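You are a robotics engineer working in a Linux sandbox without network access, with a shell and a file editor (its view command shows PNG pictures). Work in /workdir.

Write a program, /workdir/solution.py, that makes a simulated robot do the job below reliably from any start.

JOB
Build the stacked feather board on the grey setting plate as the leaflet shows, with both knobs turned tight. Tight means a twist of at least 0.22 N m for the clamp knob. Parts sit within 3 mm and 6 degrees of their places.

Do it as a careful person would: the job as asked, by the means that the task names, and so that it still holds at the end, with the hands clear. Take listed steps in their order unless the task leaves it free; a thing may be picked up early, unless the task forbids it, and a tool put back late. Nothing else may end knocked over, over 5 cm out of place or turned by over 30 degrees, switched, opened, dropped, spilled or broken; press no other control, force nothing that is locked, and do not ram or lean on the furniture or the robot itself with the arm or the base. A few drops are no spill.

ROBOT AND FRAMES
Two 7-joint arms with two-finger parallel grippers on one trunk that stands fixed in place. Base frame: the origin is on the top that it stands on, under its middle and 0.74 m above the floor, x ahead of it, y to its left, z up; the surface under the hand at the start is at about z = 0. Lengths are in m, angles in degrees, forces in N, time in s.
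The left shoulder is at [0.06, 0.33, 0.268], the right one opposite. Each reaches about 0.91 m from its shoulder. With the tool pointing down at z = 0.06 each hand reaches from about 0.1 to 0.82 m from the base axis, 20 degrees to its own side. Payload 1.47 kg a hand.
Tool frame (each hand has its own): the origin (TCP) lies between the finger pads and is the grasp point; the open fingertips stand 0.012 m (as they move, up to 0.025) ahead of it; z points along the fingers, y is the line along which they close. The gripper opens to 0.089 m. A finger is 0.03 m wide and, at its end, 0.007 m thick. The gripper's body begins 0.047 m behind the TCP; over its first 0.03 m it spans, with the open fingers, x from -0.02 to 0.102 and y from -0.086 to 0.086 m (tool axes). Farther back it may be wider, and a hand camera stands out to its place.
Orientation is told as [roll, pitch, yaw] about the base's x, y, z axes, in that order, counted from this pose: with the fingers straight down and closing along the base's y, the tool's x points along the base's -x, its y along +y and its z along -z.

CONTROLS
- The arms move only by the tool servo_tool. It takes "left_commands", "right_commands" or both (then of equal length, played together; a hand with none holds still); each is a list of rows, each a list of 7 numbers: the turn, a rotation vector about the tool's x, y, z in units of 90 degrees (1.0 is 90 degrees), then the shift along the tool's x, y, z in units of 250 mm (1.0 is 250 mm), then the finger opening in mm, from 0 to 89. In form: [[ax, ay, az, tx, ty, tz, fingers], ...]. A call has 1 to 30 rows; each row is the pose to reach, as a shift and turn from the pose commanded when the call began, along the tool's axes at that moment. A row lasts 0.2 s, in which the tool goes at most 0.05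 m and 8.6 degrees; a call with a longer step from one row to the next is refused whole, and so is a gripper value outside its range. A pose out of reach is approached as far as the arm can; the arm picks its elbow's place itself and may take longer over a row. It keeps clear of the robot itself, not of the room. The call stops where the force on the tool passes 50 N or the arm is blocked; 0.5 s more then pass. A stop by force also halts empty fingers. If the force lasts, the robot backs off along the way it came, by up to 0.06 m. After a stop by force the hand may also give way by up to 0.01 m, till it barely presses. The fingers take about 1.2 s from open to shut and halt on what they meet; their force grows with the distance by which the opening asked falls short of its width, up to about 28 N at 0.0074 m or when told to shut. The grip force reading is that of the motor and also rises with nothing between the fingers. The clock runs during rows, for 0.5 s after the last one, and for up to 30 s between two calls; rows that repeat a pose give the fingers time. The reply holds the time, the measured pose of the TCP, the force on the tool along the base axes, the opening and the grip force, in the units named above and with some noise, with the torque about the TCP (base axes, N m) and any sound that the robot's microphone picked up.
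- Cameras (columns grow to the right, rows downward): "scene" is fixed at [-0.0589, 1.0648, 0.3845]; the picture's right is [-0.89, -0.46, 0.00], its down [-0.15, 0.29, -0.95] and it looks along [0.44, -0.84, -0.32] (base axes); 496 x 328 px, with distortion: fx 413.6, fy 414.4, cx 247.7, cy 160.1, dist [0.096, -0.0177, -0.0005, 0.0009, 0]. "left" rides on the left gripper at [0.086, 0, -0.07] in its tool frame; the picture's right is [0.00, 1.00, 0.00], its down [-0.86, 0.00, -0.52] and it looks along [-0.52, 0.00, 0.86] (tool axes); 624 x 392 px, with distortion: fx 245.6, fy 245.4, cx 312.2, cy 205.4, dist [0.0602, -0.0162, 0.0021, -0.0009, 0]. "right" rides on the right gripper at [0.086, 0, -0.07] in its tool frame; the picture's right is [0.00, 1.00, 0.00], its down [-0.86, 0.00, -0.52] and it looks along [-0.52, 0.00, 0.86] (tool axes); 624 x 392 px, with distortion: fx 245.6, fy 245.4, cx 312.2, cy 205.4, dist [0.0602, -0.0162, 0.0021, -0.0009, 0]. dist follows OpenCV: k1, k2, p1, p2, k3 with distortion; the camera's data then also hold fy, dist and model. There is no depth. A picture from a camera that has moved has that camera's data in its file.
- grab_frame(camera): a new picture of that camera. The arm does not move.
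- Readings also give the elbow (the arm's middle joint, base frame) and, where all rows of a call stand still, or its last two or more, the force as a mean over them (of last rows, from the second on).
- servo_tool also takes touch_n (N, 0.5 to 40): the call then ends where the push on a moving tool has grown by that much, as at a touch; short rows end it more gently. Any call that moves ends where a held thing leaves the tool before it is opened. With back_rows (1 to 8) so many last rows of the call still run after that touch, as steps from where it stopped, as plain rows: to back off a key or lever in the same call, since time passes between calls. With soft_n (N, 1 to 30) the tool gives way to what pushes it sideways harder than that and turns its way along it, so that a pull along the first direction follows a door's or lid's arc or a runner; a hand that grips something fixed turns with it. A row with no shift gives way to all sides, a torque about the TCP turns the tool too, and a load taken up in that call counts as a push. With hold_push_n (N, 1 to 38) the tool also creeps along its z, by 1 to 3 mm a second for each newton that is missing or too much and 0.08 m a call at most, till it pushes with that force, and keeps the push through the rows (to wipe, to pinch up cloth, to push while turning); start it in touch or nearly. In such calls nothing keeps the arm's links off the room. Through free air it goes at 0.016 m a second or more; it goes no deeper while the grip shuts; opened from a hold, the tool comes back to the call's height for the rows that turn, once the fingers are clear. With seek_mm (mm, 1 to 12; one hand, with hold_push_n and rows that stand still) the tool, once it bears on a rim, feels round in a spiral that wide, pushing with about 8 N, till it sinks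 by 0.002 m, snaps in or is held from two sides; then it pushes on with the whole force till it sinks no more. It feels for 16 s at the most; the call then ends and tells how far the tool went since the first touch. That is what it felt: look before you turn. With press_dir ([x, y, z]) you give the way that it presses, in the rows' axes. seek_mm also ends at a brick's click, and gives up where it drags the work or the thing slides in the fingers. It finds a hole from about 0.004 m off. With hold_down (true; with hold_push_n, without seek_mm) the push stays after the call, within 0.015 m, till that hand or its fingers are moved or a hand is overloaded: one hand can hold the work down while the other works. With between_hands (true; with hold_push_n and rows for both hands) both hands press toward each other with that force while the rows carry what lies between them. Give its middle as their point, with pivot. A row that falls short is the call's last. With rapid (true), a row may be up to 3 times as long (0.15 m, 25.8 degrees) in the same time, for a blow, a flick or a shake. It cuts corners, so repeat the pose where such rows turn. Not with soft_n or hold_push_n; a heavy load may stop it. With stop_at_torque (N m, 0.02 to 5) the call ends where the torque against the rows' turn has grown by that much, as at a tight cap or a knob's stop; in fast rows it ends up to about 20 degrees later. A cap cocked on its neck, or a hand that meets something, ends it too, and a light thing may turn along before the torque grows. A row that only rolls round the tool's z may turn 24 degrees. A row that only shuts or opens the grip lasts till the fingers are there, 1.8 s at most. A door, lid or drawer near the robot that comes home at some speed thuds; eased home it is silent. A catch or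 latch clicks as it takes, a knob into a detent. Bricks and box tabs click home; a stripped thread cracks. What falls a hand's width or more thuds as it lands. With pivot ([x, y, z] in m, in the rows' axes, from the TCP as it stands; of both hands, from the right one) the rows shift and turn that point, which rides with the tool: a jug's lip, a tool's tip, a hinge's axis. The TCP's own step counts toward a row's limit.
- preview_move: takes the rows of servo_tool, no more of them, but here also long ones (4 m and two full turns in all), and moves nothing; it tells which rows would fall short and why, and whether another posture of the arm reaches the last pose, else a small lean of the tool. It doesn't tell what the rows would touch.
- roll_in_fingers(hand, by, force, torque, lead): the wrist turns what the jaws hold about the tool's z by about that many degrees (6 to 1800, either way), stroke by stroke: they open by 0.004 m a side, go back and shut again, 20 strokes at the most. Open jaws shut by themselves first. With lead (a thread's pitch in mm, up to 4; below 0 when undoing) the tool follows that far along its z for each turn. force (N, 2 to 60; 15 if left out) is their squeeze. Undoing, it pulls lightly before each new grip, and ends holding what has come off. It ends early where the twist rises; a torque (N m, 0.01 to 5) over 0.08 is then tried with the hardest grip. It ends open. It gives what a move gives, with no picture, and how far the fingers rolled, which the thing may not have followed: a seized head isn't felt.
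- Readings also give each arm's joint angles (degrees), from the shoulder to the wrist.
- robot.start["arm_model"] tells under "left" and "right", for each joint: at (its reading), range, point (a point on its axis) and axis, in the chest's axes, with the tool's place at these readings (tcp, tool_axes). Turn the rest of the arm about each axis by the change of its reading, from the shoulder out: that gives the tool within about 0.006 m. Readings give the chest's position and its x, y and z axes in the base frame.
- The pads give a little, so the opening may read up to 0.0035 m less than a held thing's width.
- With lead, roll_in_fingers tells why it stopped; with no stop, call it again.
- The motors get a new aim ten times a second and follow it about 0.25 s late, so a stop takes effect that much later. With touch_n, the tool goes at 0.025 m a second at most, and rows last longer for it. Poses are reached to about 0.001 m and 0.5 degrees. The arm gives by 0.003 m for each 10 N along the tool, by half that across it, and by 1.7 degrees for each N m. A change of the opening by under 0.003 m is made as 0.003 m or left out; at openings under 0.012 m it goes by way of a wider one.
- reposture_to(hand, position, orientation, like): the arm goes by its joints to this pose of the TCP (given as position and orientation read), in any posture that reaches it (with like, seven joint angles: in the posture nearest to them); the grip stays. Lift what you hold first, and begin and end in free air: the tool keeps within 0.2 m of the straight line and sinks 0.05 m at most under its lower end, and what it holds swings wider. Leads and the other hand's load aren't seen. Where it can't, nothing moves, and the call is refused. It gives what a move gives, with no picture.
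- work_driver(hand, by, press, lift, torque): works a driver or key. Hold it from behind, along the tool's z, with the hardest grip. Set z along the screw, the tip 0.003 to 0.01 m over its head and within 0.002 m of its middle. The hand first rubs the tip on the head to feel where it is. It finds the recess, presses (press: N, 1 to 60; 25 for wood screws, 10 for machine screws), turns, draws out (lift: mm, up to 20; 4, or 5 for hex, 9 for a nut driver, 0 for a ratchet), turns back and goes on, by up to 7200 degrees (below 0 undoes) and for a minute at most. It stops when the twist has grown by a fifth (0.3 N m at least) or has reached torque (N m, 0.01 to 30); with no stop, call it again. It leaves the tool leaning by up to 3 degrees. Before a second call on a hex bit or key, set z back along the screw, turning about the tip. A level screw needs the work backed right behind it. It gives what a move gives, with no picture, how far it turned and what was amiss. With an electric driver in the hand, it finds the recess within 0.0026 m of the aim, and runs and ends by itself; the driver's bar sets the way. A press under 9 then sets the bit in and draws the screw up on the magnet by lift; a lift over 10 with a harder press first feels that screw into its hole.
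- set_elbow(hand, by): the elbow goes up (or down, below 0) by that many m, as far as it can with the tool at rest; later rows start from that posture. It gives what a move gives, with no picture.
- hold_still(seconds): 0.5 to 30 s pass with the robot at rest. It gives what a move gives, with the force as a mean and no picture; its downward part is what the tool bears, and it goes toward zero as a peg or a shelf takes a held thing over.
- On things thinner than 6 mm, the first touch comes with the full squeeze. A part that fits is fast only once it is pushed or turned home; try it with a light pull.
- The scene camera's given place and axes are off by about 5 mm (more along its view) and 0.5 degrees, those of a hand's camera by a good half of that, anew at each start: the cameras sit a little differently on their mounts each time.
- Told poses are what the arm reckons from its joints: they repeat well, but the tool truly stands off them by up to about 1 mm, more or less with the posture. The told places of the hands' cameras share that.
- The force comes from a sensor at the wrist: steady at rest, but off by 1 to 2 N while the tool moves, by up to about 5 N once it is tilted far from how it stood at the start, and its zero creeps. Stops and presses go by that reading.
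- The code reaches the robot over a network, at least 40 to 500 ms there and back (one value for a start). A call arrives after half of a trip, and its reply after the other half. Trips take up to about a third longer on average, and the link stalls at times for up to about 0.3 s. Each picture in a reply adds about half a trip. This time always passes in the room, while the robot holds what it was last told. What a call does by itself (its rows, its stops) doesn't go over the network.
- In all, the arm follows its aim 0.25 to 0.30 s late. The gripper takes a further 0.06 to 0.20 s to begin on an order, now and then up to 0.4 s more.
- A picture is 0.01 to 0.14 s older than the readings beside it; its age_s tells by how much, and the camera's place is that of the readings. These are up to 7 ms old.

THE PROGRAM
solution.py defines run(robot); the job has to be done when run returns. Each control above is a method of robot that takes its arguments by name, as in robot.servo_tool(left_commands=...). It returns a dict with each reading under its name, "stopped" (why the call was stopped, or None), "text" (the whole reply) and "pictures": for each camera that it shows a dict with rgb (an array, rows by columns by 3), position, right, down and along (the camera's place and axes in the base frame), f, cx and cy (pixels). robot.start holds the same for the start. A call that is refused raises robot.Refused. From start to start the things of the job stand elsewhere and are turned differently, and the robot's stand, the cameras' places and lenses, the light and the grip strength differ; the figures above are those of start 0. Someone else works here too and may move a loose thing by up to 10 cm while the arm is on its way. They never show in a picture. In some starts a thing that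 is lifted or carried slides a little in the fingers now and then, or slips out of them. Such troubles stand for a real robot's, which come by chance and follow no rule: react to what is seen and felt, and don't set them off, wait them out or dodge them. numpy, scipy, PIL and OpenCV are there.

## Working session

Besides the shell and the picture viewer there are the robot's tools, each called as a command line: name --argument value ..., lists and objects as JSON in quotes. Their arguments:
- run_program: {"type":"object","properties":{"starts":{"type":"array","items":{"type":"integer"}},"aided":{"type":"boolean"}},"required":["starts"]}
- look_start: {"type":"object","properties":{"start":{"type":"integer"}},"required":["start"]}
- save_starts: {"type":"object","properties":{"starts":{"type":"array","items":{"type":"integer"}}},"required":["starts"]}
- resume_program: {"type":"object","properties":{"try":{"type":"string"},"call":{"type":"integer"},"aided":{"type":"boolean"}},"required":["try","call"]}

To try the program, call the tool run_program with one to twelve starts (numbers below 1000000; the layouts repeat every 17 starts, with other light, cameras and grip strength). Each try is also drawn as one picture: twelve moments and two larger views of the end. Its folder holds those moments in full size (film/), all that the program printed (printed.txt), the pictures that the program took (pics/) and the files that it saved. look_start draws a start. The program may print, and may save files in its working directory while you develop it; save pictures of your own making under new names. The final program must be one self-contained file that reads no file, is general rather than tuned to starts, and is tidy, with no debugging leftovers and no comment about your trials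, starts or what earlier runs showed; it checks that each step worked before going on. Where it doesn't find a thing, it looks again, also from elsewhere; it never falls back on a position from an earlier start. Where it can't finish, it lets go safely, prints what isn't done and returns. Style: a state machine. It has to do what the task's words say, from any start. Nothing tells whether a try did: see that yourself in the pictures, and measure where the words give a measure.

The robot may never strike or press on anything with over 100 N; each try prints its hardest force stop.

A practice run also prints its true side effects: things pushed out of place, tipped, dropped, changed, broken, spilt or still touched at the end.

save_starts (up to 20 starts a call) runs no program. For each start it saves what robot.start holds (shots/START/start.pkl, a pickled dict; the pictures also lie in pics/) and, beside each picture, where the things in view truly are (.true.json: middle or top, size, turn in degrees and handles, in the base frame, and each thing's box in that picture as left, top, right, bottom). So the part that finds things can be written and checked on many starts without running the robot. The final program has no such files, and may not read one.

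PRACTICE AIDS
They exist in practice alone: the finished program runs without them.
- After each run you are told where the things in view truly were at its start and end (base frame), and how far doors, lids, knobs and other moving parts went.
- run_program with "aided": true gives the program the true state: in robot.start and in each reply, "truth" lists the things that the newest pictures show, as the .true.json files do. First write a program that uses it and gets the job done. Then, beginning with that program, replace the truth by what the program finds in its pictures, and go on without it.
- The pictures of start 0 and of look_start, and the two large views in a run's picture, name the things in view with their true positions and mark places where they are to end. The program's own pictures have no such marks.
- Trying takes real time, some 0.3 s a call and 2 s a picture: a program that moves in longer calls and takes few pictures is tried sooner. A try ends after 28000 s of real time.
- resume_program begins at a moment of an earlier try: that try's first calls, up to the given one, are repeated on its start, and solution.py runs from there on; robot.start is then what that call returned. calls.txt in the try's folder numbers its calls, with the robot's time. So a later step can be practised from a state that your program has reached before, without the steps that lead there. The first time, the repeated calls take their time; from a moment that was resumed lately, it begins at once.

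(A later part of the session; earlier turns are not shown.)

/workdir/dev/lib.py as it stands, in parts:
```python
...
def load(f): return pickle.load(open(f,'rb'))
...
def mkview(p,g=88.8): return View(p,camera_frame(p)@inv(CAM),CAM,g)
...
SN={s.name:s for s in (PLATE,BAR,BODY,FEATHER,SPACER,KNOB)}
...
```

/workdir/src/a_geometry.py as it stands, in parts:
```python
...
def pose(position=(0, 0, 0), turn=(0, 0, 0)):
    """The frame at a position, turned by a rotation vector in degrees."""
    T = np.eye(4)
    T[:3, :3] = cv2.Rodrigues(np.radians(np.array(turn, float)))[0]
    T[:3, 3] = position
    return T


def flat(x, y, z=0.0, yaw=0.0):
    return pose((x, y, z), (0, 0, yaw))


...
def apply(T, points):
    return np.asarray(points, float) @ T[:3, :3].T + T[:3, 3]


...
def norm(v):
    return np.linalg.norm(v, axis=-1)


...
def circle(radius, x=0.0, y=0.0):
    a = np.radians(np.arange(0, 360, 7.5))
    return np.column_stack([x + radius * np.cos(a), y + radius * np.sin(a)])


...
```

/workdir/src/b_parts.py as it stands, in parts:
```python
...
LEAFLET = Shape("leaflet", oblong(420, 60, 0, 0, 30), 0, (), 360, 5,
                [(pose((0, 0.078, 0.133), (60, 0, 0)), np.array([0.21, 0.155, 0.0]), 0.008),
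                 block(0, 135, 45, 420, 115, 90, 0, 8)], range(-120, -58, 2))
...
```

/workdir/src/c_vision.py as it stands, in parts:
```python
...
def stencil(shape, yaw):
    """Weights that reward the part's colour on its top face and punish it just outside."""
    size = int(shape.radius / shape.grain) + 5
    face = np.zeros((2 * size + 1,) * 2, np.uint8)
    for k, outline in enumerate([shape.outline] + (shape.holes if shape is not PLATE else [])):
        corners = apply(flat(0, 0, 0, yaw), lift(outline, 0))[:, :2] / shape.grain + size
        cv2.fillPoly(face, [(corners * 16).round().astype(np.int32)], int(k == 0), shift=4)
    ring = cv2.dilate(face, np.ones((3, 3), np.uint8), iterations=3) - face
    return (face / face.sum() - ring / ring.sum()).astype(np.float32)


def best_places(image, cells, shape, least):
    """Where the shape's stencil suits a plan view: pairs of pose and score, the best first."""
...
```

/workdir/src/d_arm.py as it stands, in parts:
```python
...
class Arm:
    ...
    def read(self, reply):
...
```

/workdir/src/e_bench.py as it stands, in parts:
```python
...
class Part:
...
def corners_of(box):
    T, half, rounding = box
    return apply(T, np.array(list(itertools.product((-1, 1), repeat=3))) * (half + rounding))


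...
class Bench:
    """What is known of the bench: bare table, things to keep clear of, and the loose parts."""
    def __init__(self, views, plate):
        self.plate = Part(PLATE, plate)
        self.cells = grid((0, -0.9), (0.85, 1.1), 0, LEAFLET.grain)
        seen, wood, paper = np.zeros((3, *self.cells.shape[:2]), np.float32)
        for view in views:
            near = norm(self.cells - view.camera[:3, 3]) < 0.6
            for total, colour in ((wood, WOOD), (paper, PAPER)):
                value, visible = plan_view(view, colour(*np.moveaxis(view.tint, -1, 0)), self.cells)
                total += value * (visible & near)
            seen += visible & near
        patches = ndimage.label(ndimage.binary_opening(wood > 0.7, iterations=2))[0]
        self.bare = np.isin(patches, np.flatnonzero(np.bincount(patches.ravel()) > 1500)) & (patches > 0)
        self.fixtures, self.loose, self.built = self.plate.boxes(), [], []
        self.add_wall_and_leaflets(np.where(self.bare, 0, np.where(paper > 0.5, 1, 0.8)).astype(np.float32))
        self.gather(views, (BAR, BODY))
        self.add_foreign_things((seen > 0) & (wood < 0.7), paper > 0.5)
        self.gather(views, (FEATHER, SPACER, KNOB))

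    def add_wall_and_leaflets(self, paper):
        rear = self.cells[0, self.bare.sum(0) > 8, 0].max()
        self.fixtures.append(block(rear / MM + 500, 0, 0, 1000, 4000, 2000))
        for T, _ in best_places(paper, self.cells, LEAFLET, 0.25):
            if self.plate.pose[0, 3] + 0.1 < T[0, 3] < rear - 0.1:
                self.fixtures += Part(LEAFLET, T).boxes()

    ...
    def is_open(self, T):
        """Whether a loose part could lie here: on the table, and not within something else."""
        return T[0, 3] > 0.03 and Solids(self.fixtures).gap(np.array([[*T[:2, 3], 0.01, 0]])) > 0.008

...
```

resume_program --try "022_start0" --call 555 --aided true

```text
start 0: the program ran to its end; ended at 1013 s after 105 calls; force stops 0; side effects: none; picture: runs/024_start0/film.png
truly, at the start (base frame, m): mitre bar middle [0.441, 0.225, 0.045], turned -91.0 degrees; feather board body middle [0.232, 0.51, 0.01], turned -99.0 degrees; feather middle [0.392, -0.022, 0.008], turned 152.0 degrees; feather middle [0.503, 0.154, 0.008], turned -108.0 degrees; feather middle [0.339, 0.053, 0.008], turned -179.0 degrees; feather middle [0.188, 0.163, 0.008], turned -107.0 degrees; feather board body middle [0.433, 0.463, 0.01], turned 103.0 degrees; feather middle [0.417, 0.066, 0.008], turned -73.0 degrees; feather middle [0.187, 0.038, 0.008], turned 179.0 degrees; feather middle [0.27, -0.006, 0.008], turned 37.0 degrees; feather middle [0.498, -0.102, 0.008], turned 166.0 degrees; spacer middle [0.224, 0.242, 0.014], turned -171.0 degrees; spacer middle [0.488, 0.292, 0.014], turned -143.0 degrees; clamp knob middle [0.324, -0.211, 0.013], turned 79.0 degrees; clamp knob middle [0.614, -0.189, 0.013], turned 53.0 degrees; feather board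 leaflet middle [0.644, 0.22, 0.133], turned -90.0 degrees
truly, at the end (base frame, m): mitre bar middle [0.35, 0.22, 0.053], turned -90.0 degrees; feather board body middle [0.343, 0.219, 0.028], turned -88.0 degrees; feather middle [0.288, 0.25, 0.076], turned -90.0 degrees; feather middle [0.289, 0.249, 0.029], turned -89.0 degrees; feather middle [0.292, 0.154, 0.029], turned -89.0 degrees; feather middle [0.289, 0.155, 0.076], turned -91.0 degrees; feather middle [0.288, 0.281, 0.029], turned -89.0 degrees; feather board body middle [0.342, 0.219, 0.074], turned -89.0 degrees; feather middle [0.289, 0.186, 0.076], turned -90.0 degrees; feather middle [0.29, 0.217, 0.029], turned -89.0 degrees; feather middle [0.291, 0.185, 0.029], turned -89.0 degrees; feather middle [0.288, 0.218, 0.076], turned -90.0 degrees; feather middle [0.288, 0.282, 0.076], turned -90.0 degrees; spacer middle [0.35, 0.142, 0.051], turned -141.0 degrees; spacer middle [0.349, 0.298, 0.051], turned -172.0 degrees; clamp knob middle [0.35, 0.299, 0.096], turned 101.0 degrees
```

```bash
cd /workdir; W=220 ./lg 024 "^(left|right|chest)"
```

```text
== /workdir/runs/024_start0
[choose call 555 t 777]
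 (1, -78.0) knob [0.32 -0.21] right [24. -33. 0. 157. 0. 56. 125.] gap 45 lean 0
 gap 42.1 [0.44 -0.2 0.32] [0.05 0.36 0.58]
 gap 42.1 [0.3 0.7 -0.8] [-0.09 0.05 -0.02]
 base [-0.14 -1.29 0.05] [0. 0. 0.] 0.11 0.94
 held [-1.89 0.27 -0. ] [0. 0. -0.] 1.00 0.66
 enter (0, 0) [0.15 0.24 -4.2 ] [-0.2 0.2 0.3] False
[screw call 572 t 800]
True [-0.2 1.1 0.7] knob z 90.80020165652714 [64.2 52.6 1.8 55.7 -1.4 71.6 119.5]
0 [349.5 297.2 123.8] -133.3 175.3 [0.1 0.6 -0.4] [0.18 0.09 -0.05] 42.099999999999994 None
[([0.35, 0.22, 0.053], -90.0), ([0.346, 0.219, 0.028], -90.0), ([0.343, 0.219, 0.075], -90.0), ([0.351, 0.298, 0.103], 47.0)]
 closed [0.05 0.38 -0.11] [-0.04 0. -0.02] 42.099999999999994
1 [350.3 297.7 123.5] -133.20000000000002 175.4 [1.5 5.5 1.2] [0. -0.21 0. ] 42.099999999999994 None
[([0.35, 0.22, 0.053], -90.0), ([0.346, 0.219, 0.028], -90.0), ([0.343, 0.219, 0.075], -90.0), ([0.349, 0.298, 0.102], 155.0)]
 closed [0.34 0.46 0.09] [-0.07 0.07 -0.03] 42.099999999999994
2 [349.8 297.5 121.9] -133.3 175.5 [0.2 3.7 0.3] [-0.04 0. 0.02] 42.099999999999994 None
[([0.35, 0.22, 0.053], -90.0), ([0.345, 0.219, 0.028], -89.0), ([0.342, 0.219, 0.075], -89.0), ([0.35, 0.297, 0.101], -98.0)]
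 closed [0.02 0.43 -0.12] [-0.05 0. -0.02] 42.099999999999994
3 [350.1 297.8 121.6] -133.10000000000002 175.3 [1.2 5.1 0.9] [-0.06 -0.17 0.01] 42.099999999999994 None
[([0.349, 0.22, 0.053], -90.0), ([0.345, 0.219, 0.028], -89.0), ([0.342, 0.219, 0.075], -89.0), ([0.35, 0.298, 0.101], 10.0)]
 closed [-0.14 0.56 -0.15] [-0.08 0. -0.02] 42.099999999999994
4 [350.3 298. 120.6] -133.3 175.4 [0.6 5.2 0.8] [-0.03 -0.17 0. ] 42.099999999999994 None
[([0.349, 0.22, 0.053], -90.0), ([0.345, 0.219, 0.028], -89.0), ([0.342, 0.219, 0.075], -89.0), ([0.349, 0.298, 0.1], 118.0)]
 closed [0.02 0.14 -0.13] [-0.01 0.01 -0.03] 42.099999999999994
5 [350.2 297.7 119.5] -133.3 175.5 [1.4 5.5 0.2] [-0.02 -0.19 0.02] 42.099999999999994 None
[([0.349, 0.22, 0.053], -90.0), ([0.344, 0.219, 0.028], -89.0), ([0.342, 0.219, 0.075], -89.0), ([0.349, 0.297, 0.099], -134.0)]
 closed [-0.25 0.08 -0.06] [-0.04 -0.03 -0.01] 42.099999999999994
6 [350.3 297.7 118.6] -133.10000000000002 175.4 [1.6 5.7 -0.4] [-0.01 -0.2 0.01] 42.099999999999994 None
[([0.349, 0.22, 0.053], -90.0), ([0.344, 0.219, 0.028], -89.0), ([0.342, 0.219, 0.075], -89.0), ([0.35, 0.297, 0.098], -26.0)]
 closed [-0.37 0.59 -0.09] [-0.08 -0.05 -0.03] 42.099999999999994
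7 [350.4 297.9 117.7] -133.3 175.7 [0.5 5.9 0.2] [-0.08 -0.18 0.01] 42.099999999999994 None
[([0.349, 0.22, 0.053], -90.0), ([0.343, 0.219, 0.028], -88.0), ([0.342, 0.219, 0.075], -89.0), ([0.35, 0.299, 0.097], 82.0)]
 closed [-0.62 0.42 -0.2 ] [-0.09 -0.07 -0.01] 42.099999999999994
8 [350. 297.4 116.5] -133.5 175.6 [0.5 5.2 -0.3] [-0.06 -0.16 0.03] 42.099999999999994 None
[([0.349, 0.219, 0.053], -90.0), ([0.343, 0.219, 0.028], -88.0), ([0.342, 0.219, 0.075], -89.0), ([0.348, 0.297, 0.097], -170.0)]
 closed [-0.53 0.18 -0.02] [-0.03 -0.07 -0.01] 42.099999999999994
9 [349.9 296.5 116.1] 59.599999999999994 -16.6 [-0.5 0.3 -0.2] [-0.04 -0.04 -0.07] 42.099999999999994 stopped in row 8 (right hand): the torque grew by the amount asked; the commanded pose is now the measured one
finger_force: 27.3
stopped in row 8 (right hand): the torque grew by the amount asked; the commanded pose is now the measured one
0 [349.9 296.6 116.1] 54.09999999999996 [-0.5 0.3 -0.5] [-0.06 -0.05 0.08] 42.099999999999994 None
1 [349.8 296.6 116.1] 48.099999999999994 [-0.4 0.1 -0.1] [-0.03 -0.03 0.09] 42.099999999999994 None
2 [349.7 296.7 116. ] 42.399999999999984 [-0.4 0.2 0.2] [-0.07 -0.03 0.17] 42.099999999999994 None
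3 [349.8 296.8 116. ] 36.40000000000001 [-0.1 0.8 -0.4] [-0.06 -0.04 0.31] 42.099999999999994 None
4 [349.7 296.9 116. ] 30.59999999999999 [0. -0.2 0.1] [-0.1 0.01 0.37] 42.099999999999994 None
 check knob [0.36 0.36 0. ] [0. 0. -2.96] 1.00 0.35
[choose call 636 t 969]
Traceback (most recent call last):
 File "solution.py", line 1346, in run
 job.run(getattr(job, globals().get('RESUME_STATE') or n))
 ~~~~~~~^^^^^^^^^^^^^^^^^^^^^^^^^^^^^^^^^^^^^^^^^^^^^^^^^^
 File "solution.py", line 936, in run
 state = state()
 File "solution.py", line 1112, in search
 raise Fault(f"no {shape.name} is to be found")
<run_path>.Fault: no knob is to be found
```

```bash
cd /workdir/dev; cat >> lib.py <<'E'
def state(run,call):
    class U(pickle.Unpickler):
        def persistent_load(s,k): return None if k=='robot' else SN[k[6:]] if k.startswith('shape:') else globals()[k[6:]]
    return U(open(glob.glob(f'/workdir/runs/{run}*/state_{call}.pkl')[0],'rb')).load()[0]
def pic(run,pat,mount=None,gap=88):
    out=[]
    for f in sorted(glob.glob(f'/workdir/runs/{run}*/pics/{pat}.png')):
        p=json.load(open(f[:-4]+'.json')); p['rgb']=cv2.imread(f)[...,::-1]; out.append((f,mkview(p,gap)))
    return out
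def benchmap(b,extra=(),k=700):
    im=np.full((int(0.85*k),int(1.7*k),3),255,np.uint8)
    px=lambda P: np.stack([(0.9-P[...,1])*k,(0.85-P[...,0])*k],-1).round().astype(np.int32)
    u=px(b.cells[b.bare]); ok=(u[:,0]>=0)&(u[:,0]<im.shape[1])&(u[:,1]>=0)&(u[:,1]<im.shape[0]); 
    for q in u[ok]: cv2.circle(im,tuple(map(int,q)),2,(190,220,235),-1)
    for boxes,col in ((b.fixtures,(0,0,255)),([x for p in b.loose for x in p.boxes()],(0,120,0)),([x for p in b.built for x in p.boxes()],(200,0,0))):
        for box in boxes: cv2.polylines(im,[cv2.convexHull(px(corners_of(box)))],True,col,1)
    for P in extra: cv2.circle(im,tuple(map(int,px(np.array(P)))),5,(255,0,255),2)
    return im
E
ls ../runs/024*/pics | tail -20; cat > s.py <<'E'
from lib import *
j=state('024',636)
cv2.imwrite('/workdir/v/b.png',benchmap(j.bench,[(0.614,-0.189,0)]))
print(j.bench.is_open(flat(0.614,-0.189)))
E
OMP_NUM_THREADS=1 python s.py
```

```text
687_right.json
687_right.png
697_right.json
697_right.png
699_right.json
699_right.png
704_left.json
704_left.png
706_left.json
706_left.png
708_left.json
708_left.png
713_right.json
713_right.png
718_left.json
718_left.png
720_left.json
720_left.png
722_left.json
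722_left.png
False
```

View /workdir/v/b.png

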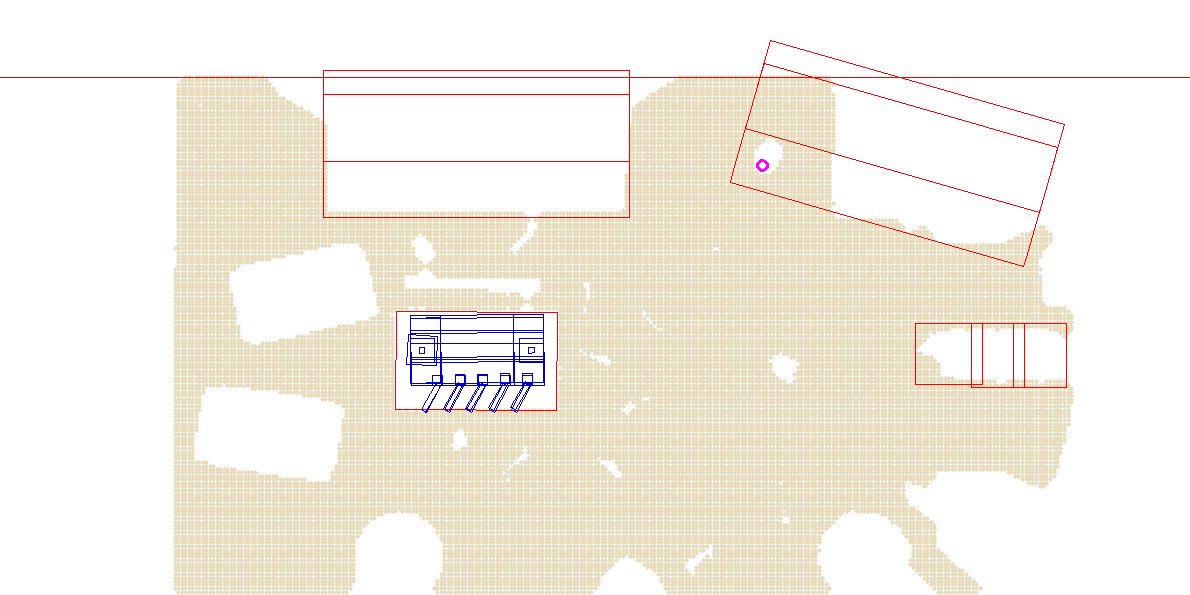

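```bash
cd /workdir/dev; cat testbench.py; ls *.pkl | head -3; ls ../runs/014*/pics | head -50 | tr '\n' ' '
```

```text
from lib import *
from multiprocessing import Pool
def one(s):
    t0=time.time(); d,arms,truth=survey(s); out=[]
    plate=find_plate([w['view'] for w in d['views'][:3]])
    for h,a in arms.items():
        ws=[w for w in d['views'] if w['hand']==h]
        if any(w['tag']=='cal' for w in ws):
            M,T,m=calibrate([w['view'] for w in ws if apart(w['view'].camera,plate)<0.33],plate)
            out.append(f"{h} {(inv(CAM)@M)[:3,3]*1000} {turn_of(inv(CAM)@M)} {T[:2,3]*1000} {yaw_of(T):.2f} {m:.2f}")
            for w in ws: w['view'].mount=M
            a.mount=M; P=T
    b=Bench([w['view'] for w in d['views'] if w['tag']!='cal'],P)
    err=[]
    for p in b.loose:
        c=[(apart(p.pose,true_pose(t)),abs(wrap(yaw_of(p.pose)-t['yaw'],p.shape.period or 1))) for t in truth if SH.get(t['name']) is p.shape]
        e=min(c); err.append(e)
        if e[0]>0.006 or e[1]>5: out.append(f"   odd {p.shape.name} {p.pose[:2,3]} {e[0]:.3f} {e[1]:.0f}")
    out.append(f"   n={len(b.loose)} median err {np.median(err,0)*[1000,1]} t={time.time()-t0:.0f}")
    im=np.zeros(b.cells.shape,np.uint8); im[b.bare]=(70,130,170)
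    for z,col in ((0.005,(255,255,255)),(0.1,(0,0,255))):
        g=Solids(b.fixtures).gaps(np.column_stack([b.cells.reshape(-1,3)+[0,0,z],np.zeros(im.shape[0]*im.shape[1])])).reshape(im.shape[:2])<1e-4
        im[g&~ndimage.binary_erosion(g)]=col
    for p in b.loose:
        c=apply(p.pose,lift(p.shape.outline,0))[:,:2]; cv2.polylines(im,[((c-b.cells[0,0,:2])/0.005).round().astype(np.int32)],True,(0,255,0))
    pickle.dump(dict(fixtures=b.fixtures,loose=[(p.shape.name,p.pose) for p in b.loose],plate=P,bare=b.bare),open(f'bench{s}.pkl','wb'))
    return s,out,cv2.resize(im.transpose(1,0,2)[::-1,::-1],None,fx=1.3,fy=1.3,interpolation=cv2.INTER_NEAREST)
if __name__=='__main__':
    cv2.setNumThreads(1); ims=[]
    with Pool(2) as p:
        for s,out,im in p.imap(one,[int(a) for a in sys.argv[1:]] or range(17)):
            print(s,'\n'.join(out)); ims.append(im)
    sheet(ims,3)
bench0.pkl
bench1.pkl
bench10.pkl
000_left.json 000_left.png 000_right.json 000_right.png 000_scene.json 000_scene.png 005_left.json 005_left.png 007_left.json 007_left.png 009_left.json 009_left.png 012_left.json 012_left.png 014_left.json 014_left.png 017_left.json 017_left.png 020_left.json 020_left.png 022_left.json 022_left.png 025_left.json 025_left.png 032_right.json 032_right.png 035_right.json 035_right.png 037_right.json 037_right.png 040_right.json 040_right.png 043_right.json 043_right.png 046_right.json 046_right.png 050_right.json 050_right.png 059_right.json 059_right.png 062_right.json 062_right.png 072_right.json 072_right.png 081_right.json 081_right.png 087_left.json 087_left.png 095_left.json 095_left.png 
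```

```bash
cd /workdir; python - <<'E'
s=open('src/c_vision.py').read()
s=s.replace("    return (face / face.sum() - ring / ring.sum()).astype(np.float32)","    return ((4 if shape is LEAFLET else 1) * face / face.sum() - ring / ring.sum()).astype(np.float32)")
open('src/c_vision.py','w').write(s)
s=open('src/e_bench.py').read()
s=s.replace("np.where(self.bare, 0, np.where(paper > 0.5, 1, 0.8)).astype(np.float32))","paper > 0.5)")
s=s.replace('''        for T, _ in best_places(paper, self.cells, LEAFLET, 0.25):
            if self.plate.pose[0, 3] + 0.1 < T[0, 3] < rear - 0.1:
''','''        covered = ~self.bare & (self.cells[..., 0] > self.plate.pose[0, 3] + 0.05) & (self.cells[..., 0] < rear - 0.03)
        for T, _ in best_places((covered * (0.95 + 0.05 * paper)).astype(np.float32), self.cells, LEAFLET, 3):
            if paper[norm(self.cells - apply(T, (0, 0.05, 0))) < 0.15].mean() > 0.1:
''')
open('src/e_bench.py','w').write(s)
E
cd dev; OMP_NUM_THREADS=1 python testbench.py | grep -v -e "^[0-9]* left" -e ^right -e "^[0-9]* right" | tr '\n' ' '
cat > s.py <<'E'
from lib import *
j=state('024',636)
V=[v for f,v in pic('014','0[0-4]*_*t')][2:]
b=Bench(V,j.plate); print(len(b.loose))
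cv2.imwrite('/workdir/v/b.png',benchmap(b,[(0.614,-0.189,0)],400))
E
OMP_NUM_THREADS=1 python s.py
```

```text
   n=17 median err [0.616 0.299] t=11    n=17 median err [0.805 0.537] t=13    odd feather [ 0.532 -0.086] 0.006 1    n=17 median err [1.128 0.367] t=11    odd knob [ 0.487 -0.056] 0.159 33    n=17 median err [1.328 0.276] t=11    n=17 median err [1.51 0.34] t=12    n=17 median err [0.948 0.338] t=13    odd knob [ 0.367 -0.145] 0.229 5    n=17 median err [0.729 0.352] t=11    n=17 median err [1.782 0.394] t=12    n=17 median err [1.073 0.378] t=11    n=17 median err [0.792 0.455] t=14    n=17 median err [0.898 0.538] t=14    odd knob [ 0.438 -0.127] 0.263 18    n=17 median err [0.91  0.408] t=13    n=17 median err [0.89  0.308] t=11    odd knob [ 0.463 -0.114] 0.129 25    n=17 median err [1.566 0.525] t=11    odd knob [ 0.434 -0.193] 0.544 18    n=17 median err [1.01  0.168] t=13    odd knob [ 0.157 -0.115] 0.303 32    n=17 median err [1.619 0.526] t=13    n=17 median err [0.815 0.456] t=12 17
```

View /workdir/v/a.png

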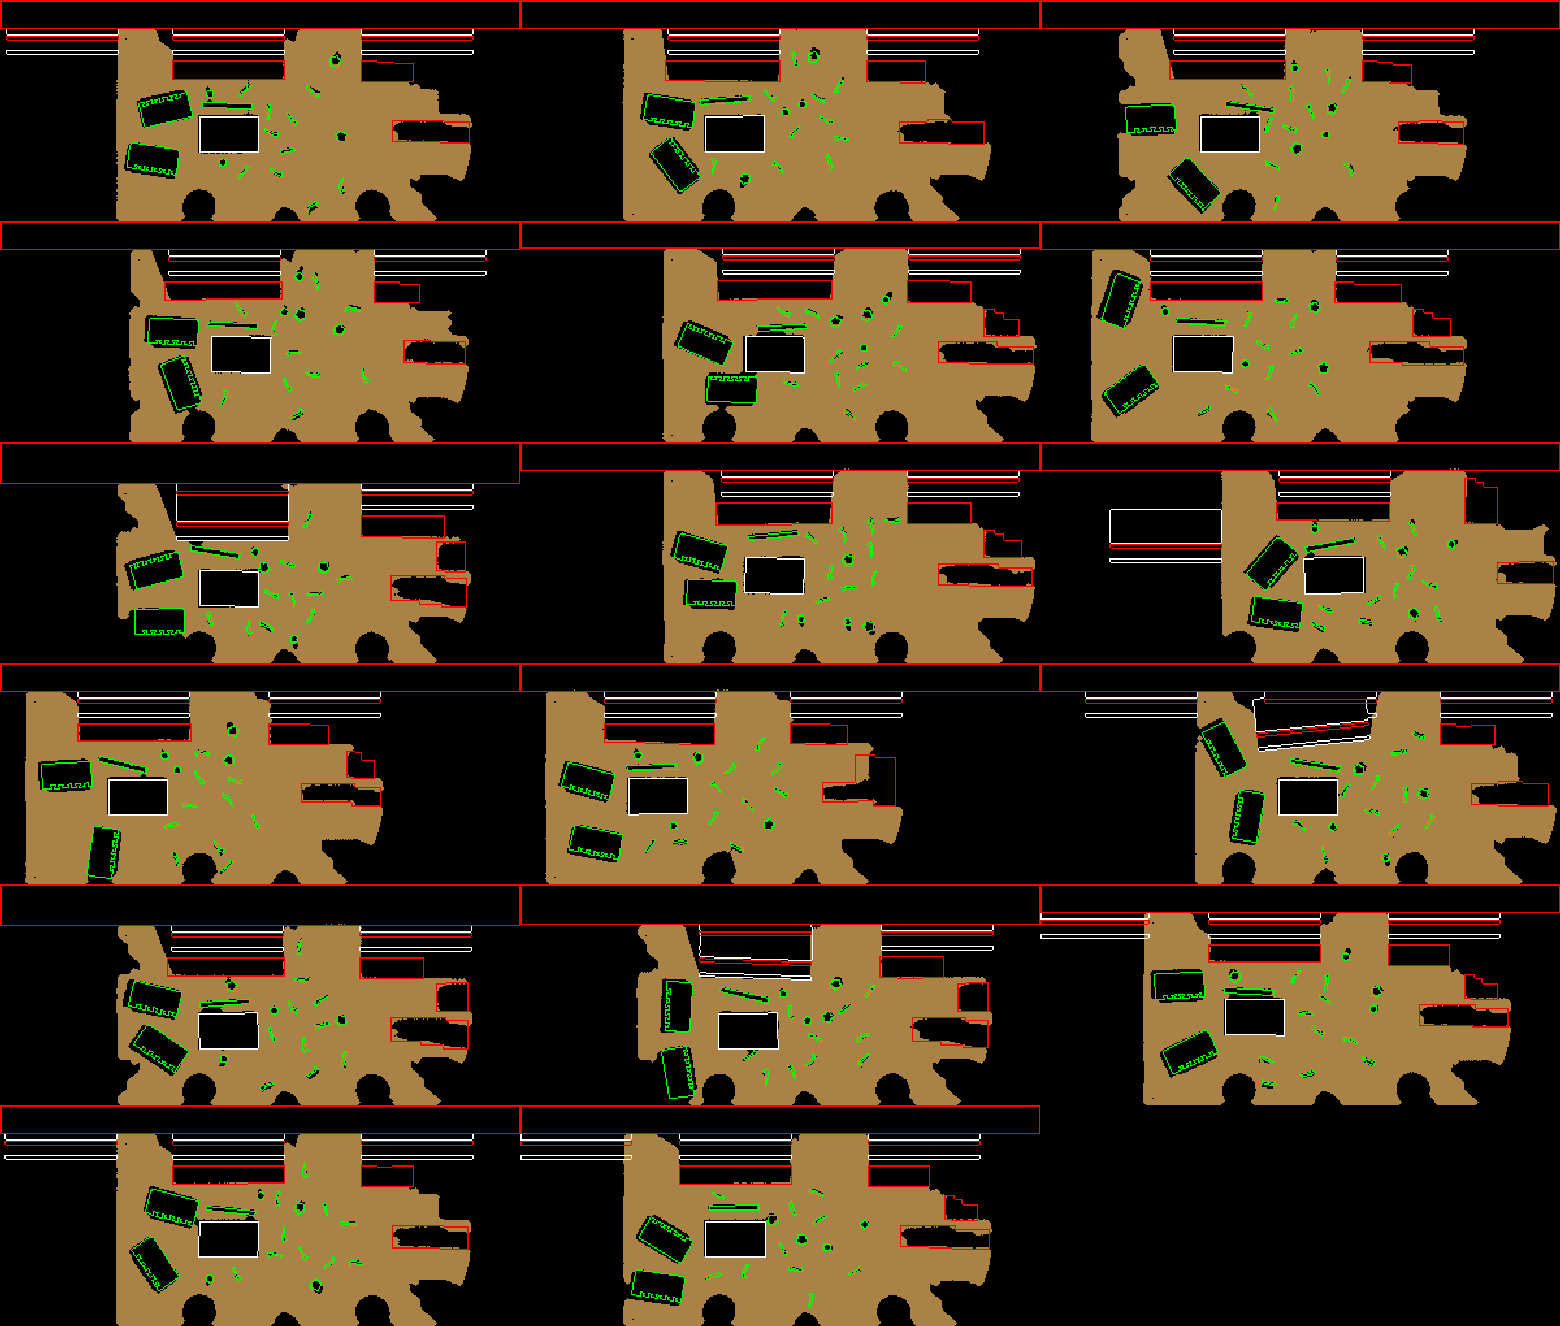

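View /workdir/v/b.png

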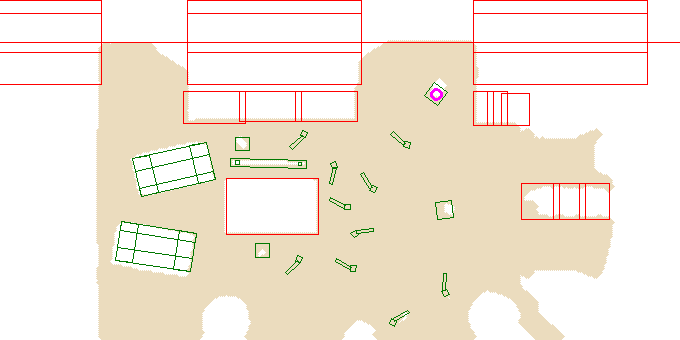

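```bash
cd /workdir; python - <<'E'
s=open('src/e_bench.py').read()
a=s.index("        covered = ~self.bare & (self.cells[..., 0] > self.plate"); b=s.index("                self.fixtures += Part(LEAFLET")
s=s[:a]+'''        for T, _ in best_places((~self.bare * (0.95 + 0.05 * paper)).astype(np.float32), self.cells, LEAFLET, 3):
            if (self.plate.pose[0, 3] + 0.1 < T[0, 3] < rear - 0.1
                    and paper[norm(self.cells - apply(T, (0, 0.05, 0))) < 0.15].mean() > 0.1):
'''+s[b:]
open('src/e_bench.py','w').write(s)
E
cd dev; sed -i 's/fx=1.3,fy=1.3/fx=0.9,fy=0.9/; s/sheet(ims,3)/sheet(ims,4)/' testbench.py; OMP_NUM_THREADS=1 python testbench.py | grep -o "n=[0-9]*" | tr '\n' ' '; OMP_NUM_THREADS=1 python s.py
python - <<'E'
import cv2,numpy as np
a=cv2.imread('/workdir/v/a.png'); b=cv2.imread('/workdir/v/b.png'); b=cv2.resize(b,(306,153),interpolation=cv2.INTER_AREA); a[-153:,400:706]=b; cv2.imwrite('/workdir/v/a.png',a)
E
```

```text
n=17 n=17 n=17 n=17 n=17 n=17 n=17 n=17 n=17 n=17 n=17 n=17 n=17 n=17 n=17 n=17 n=17 17
```

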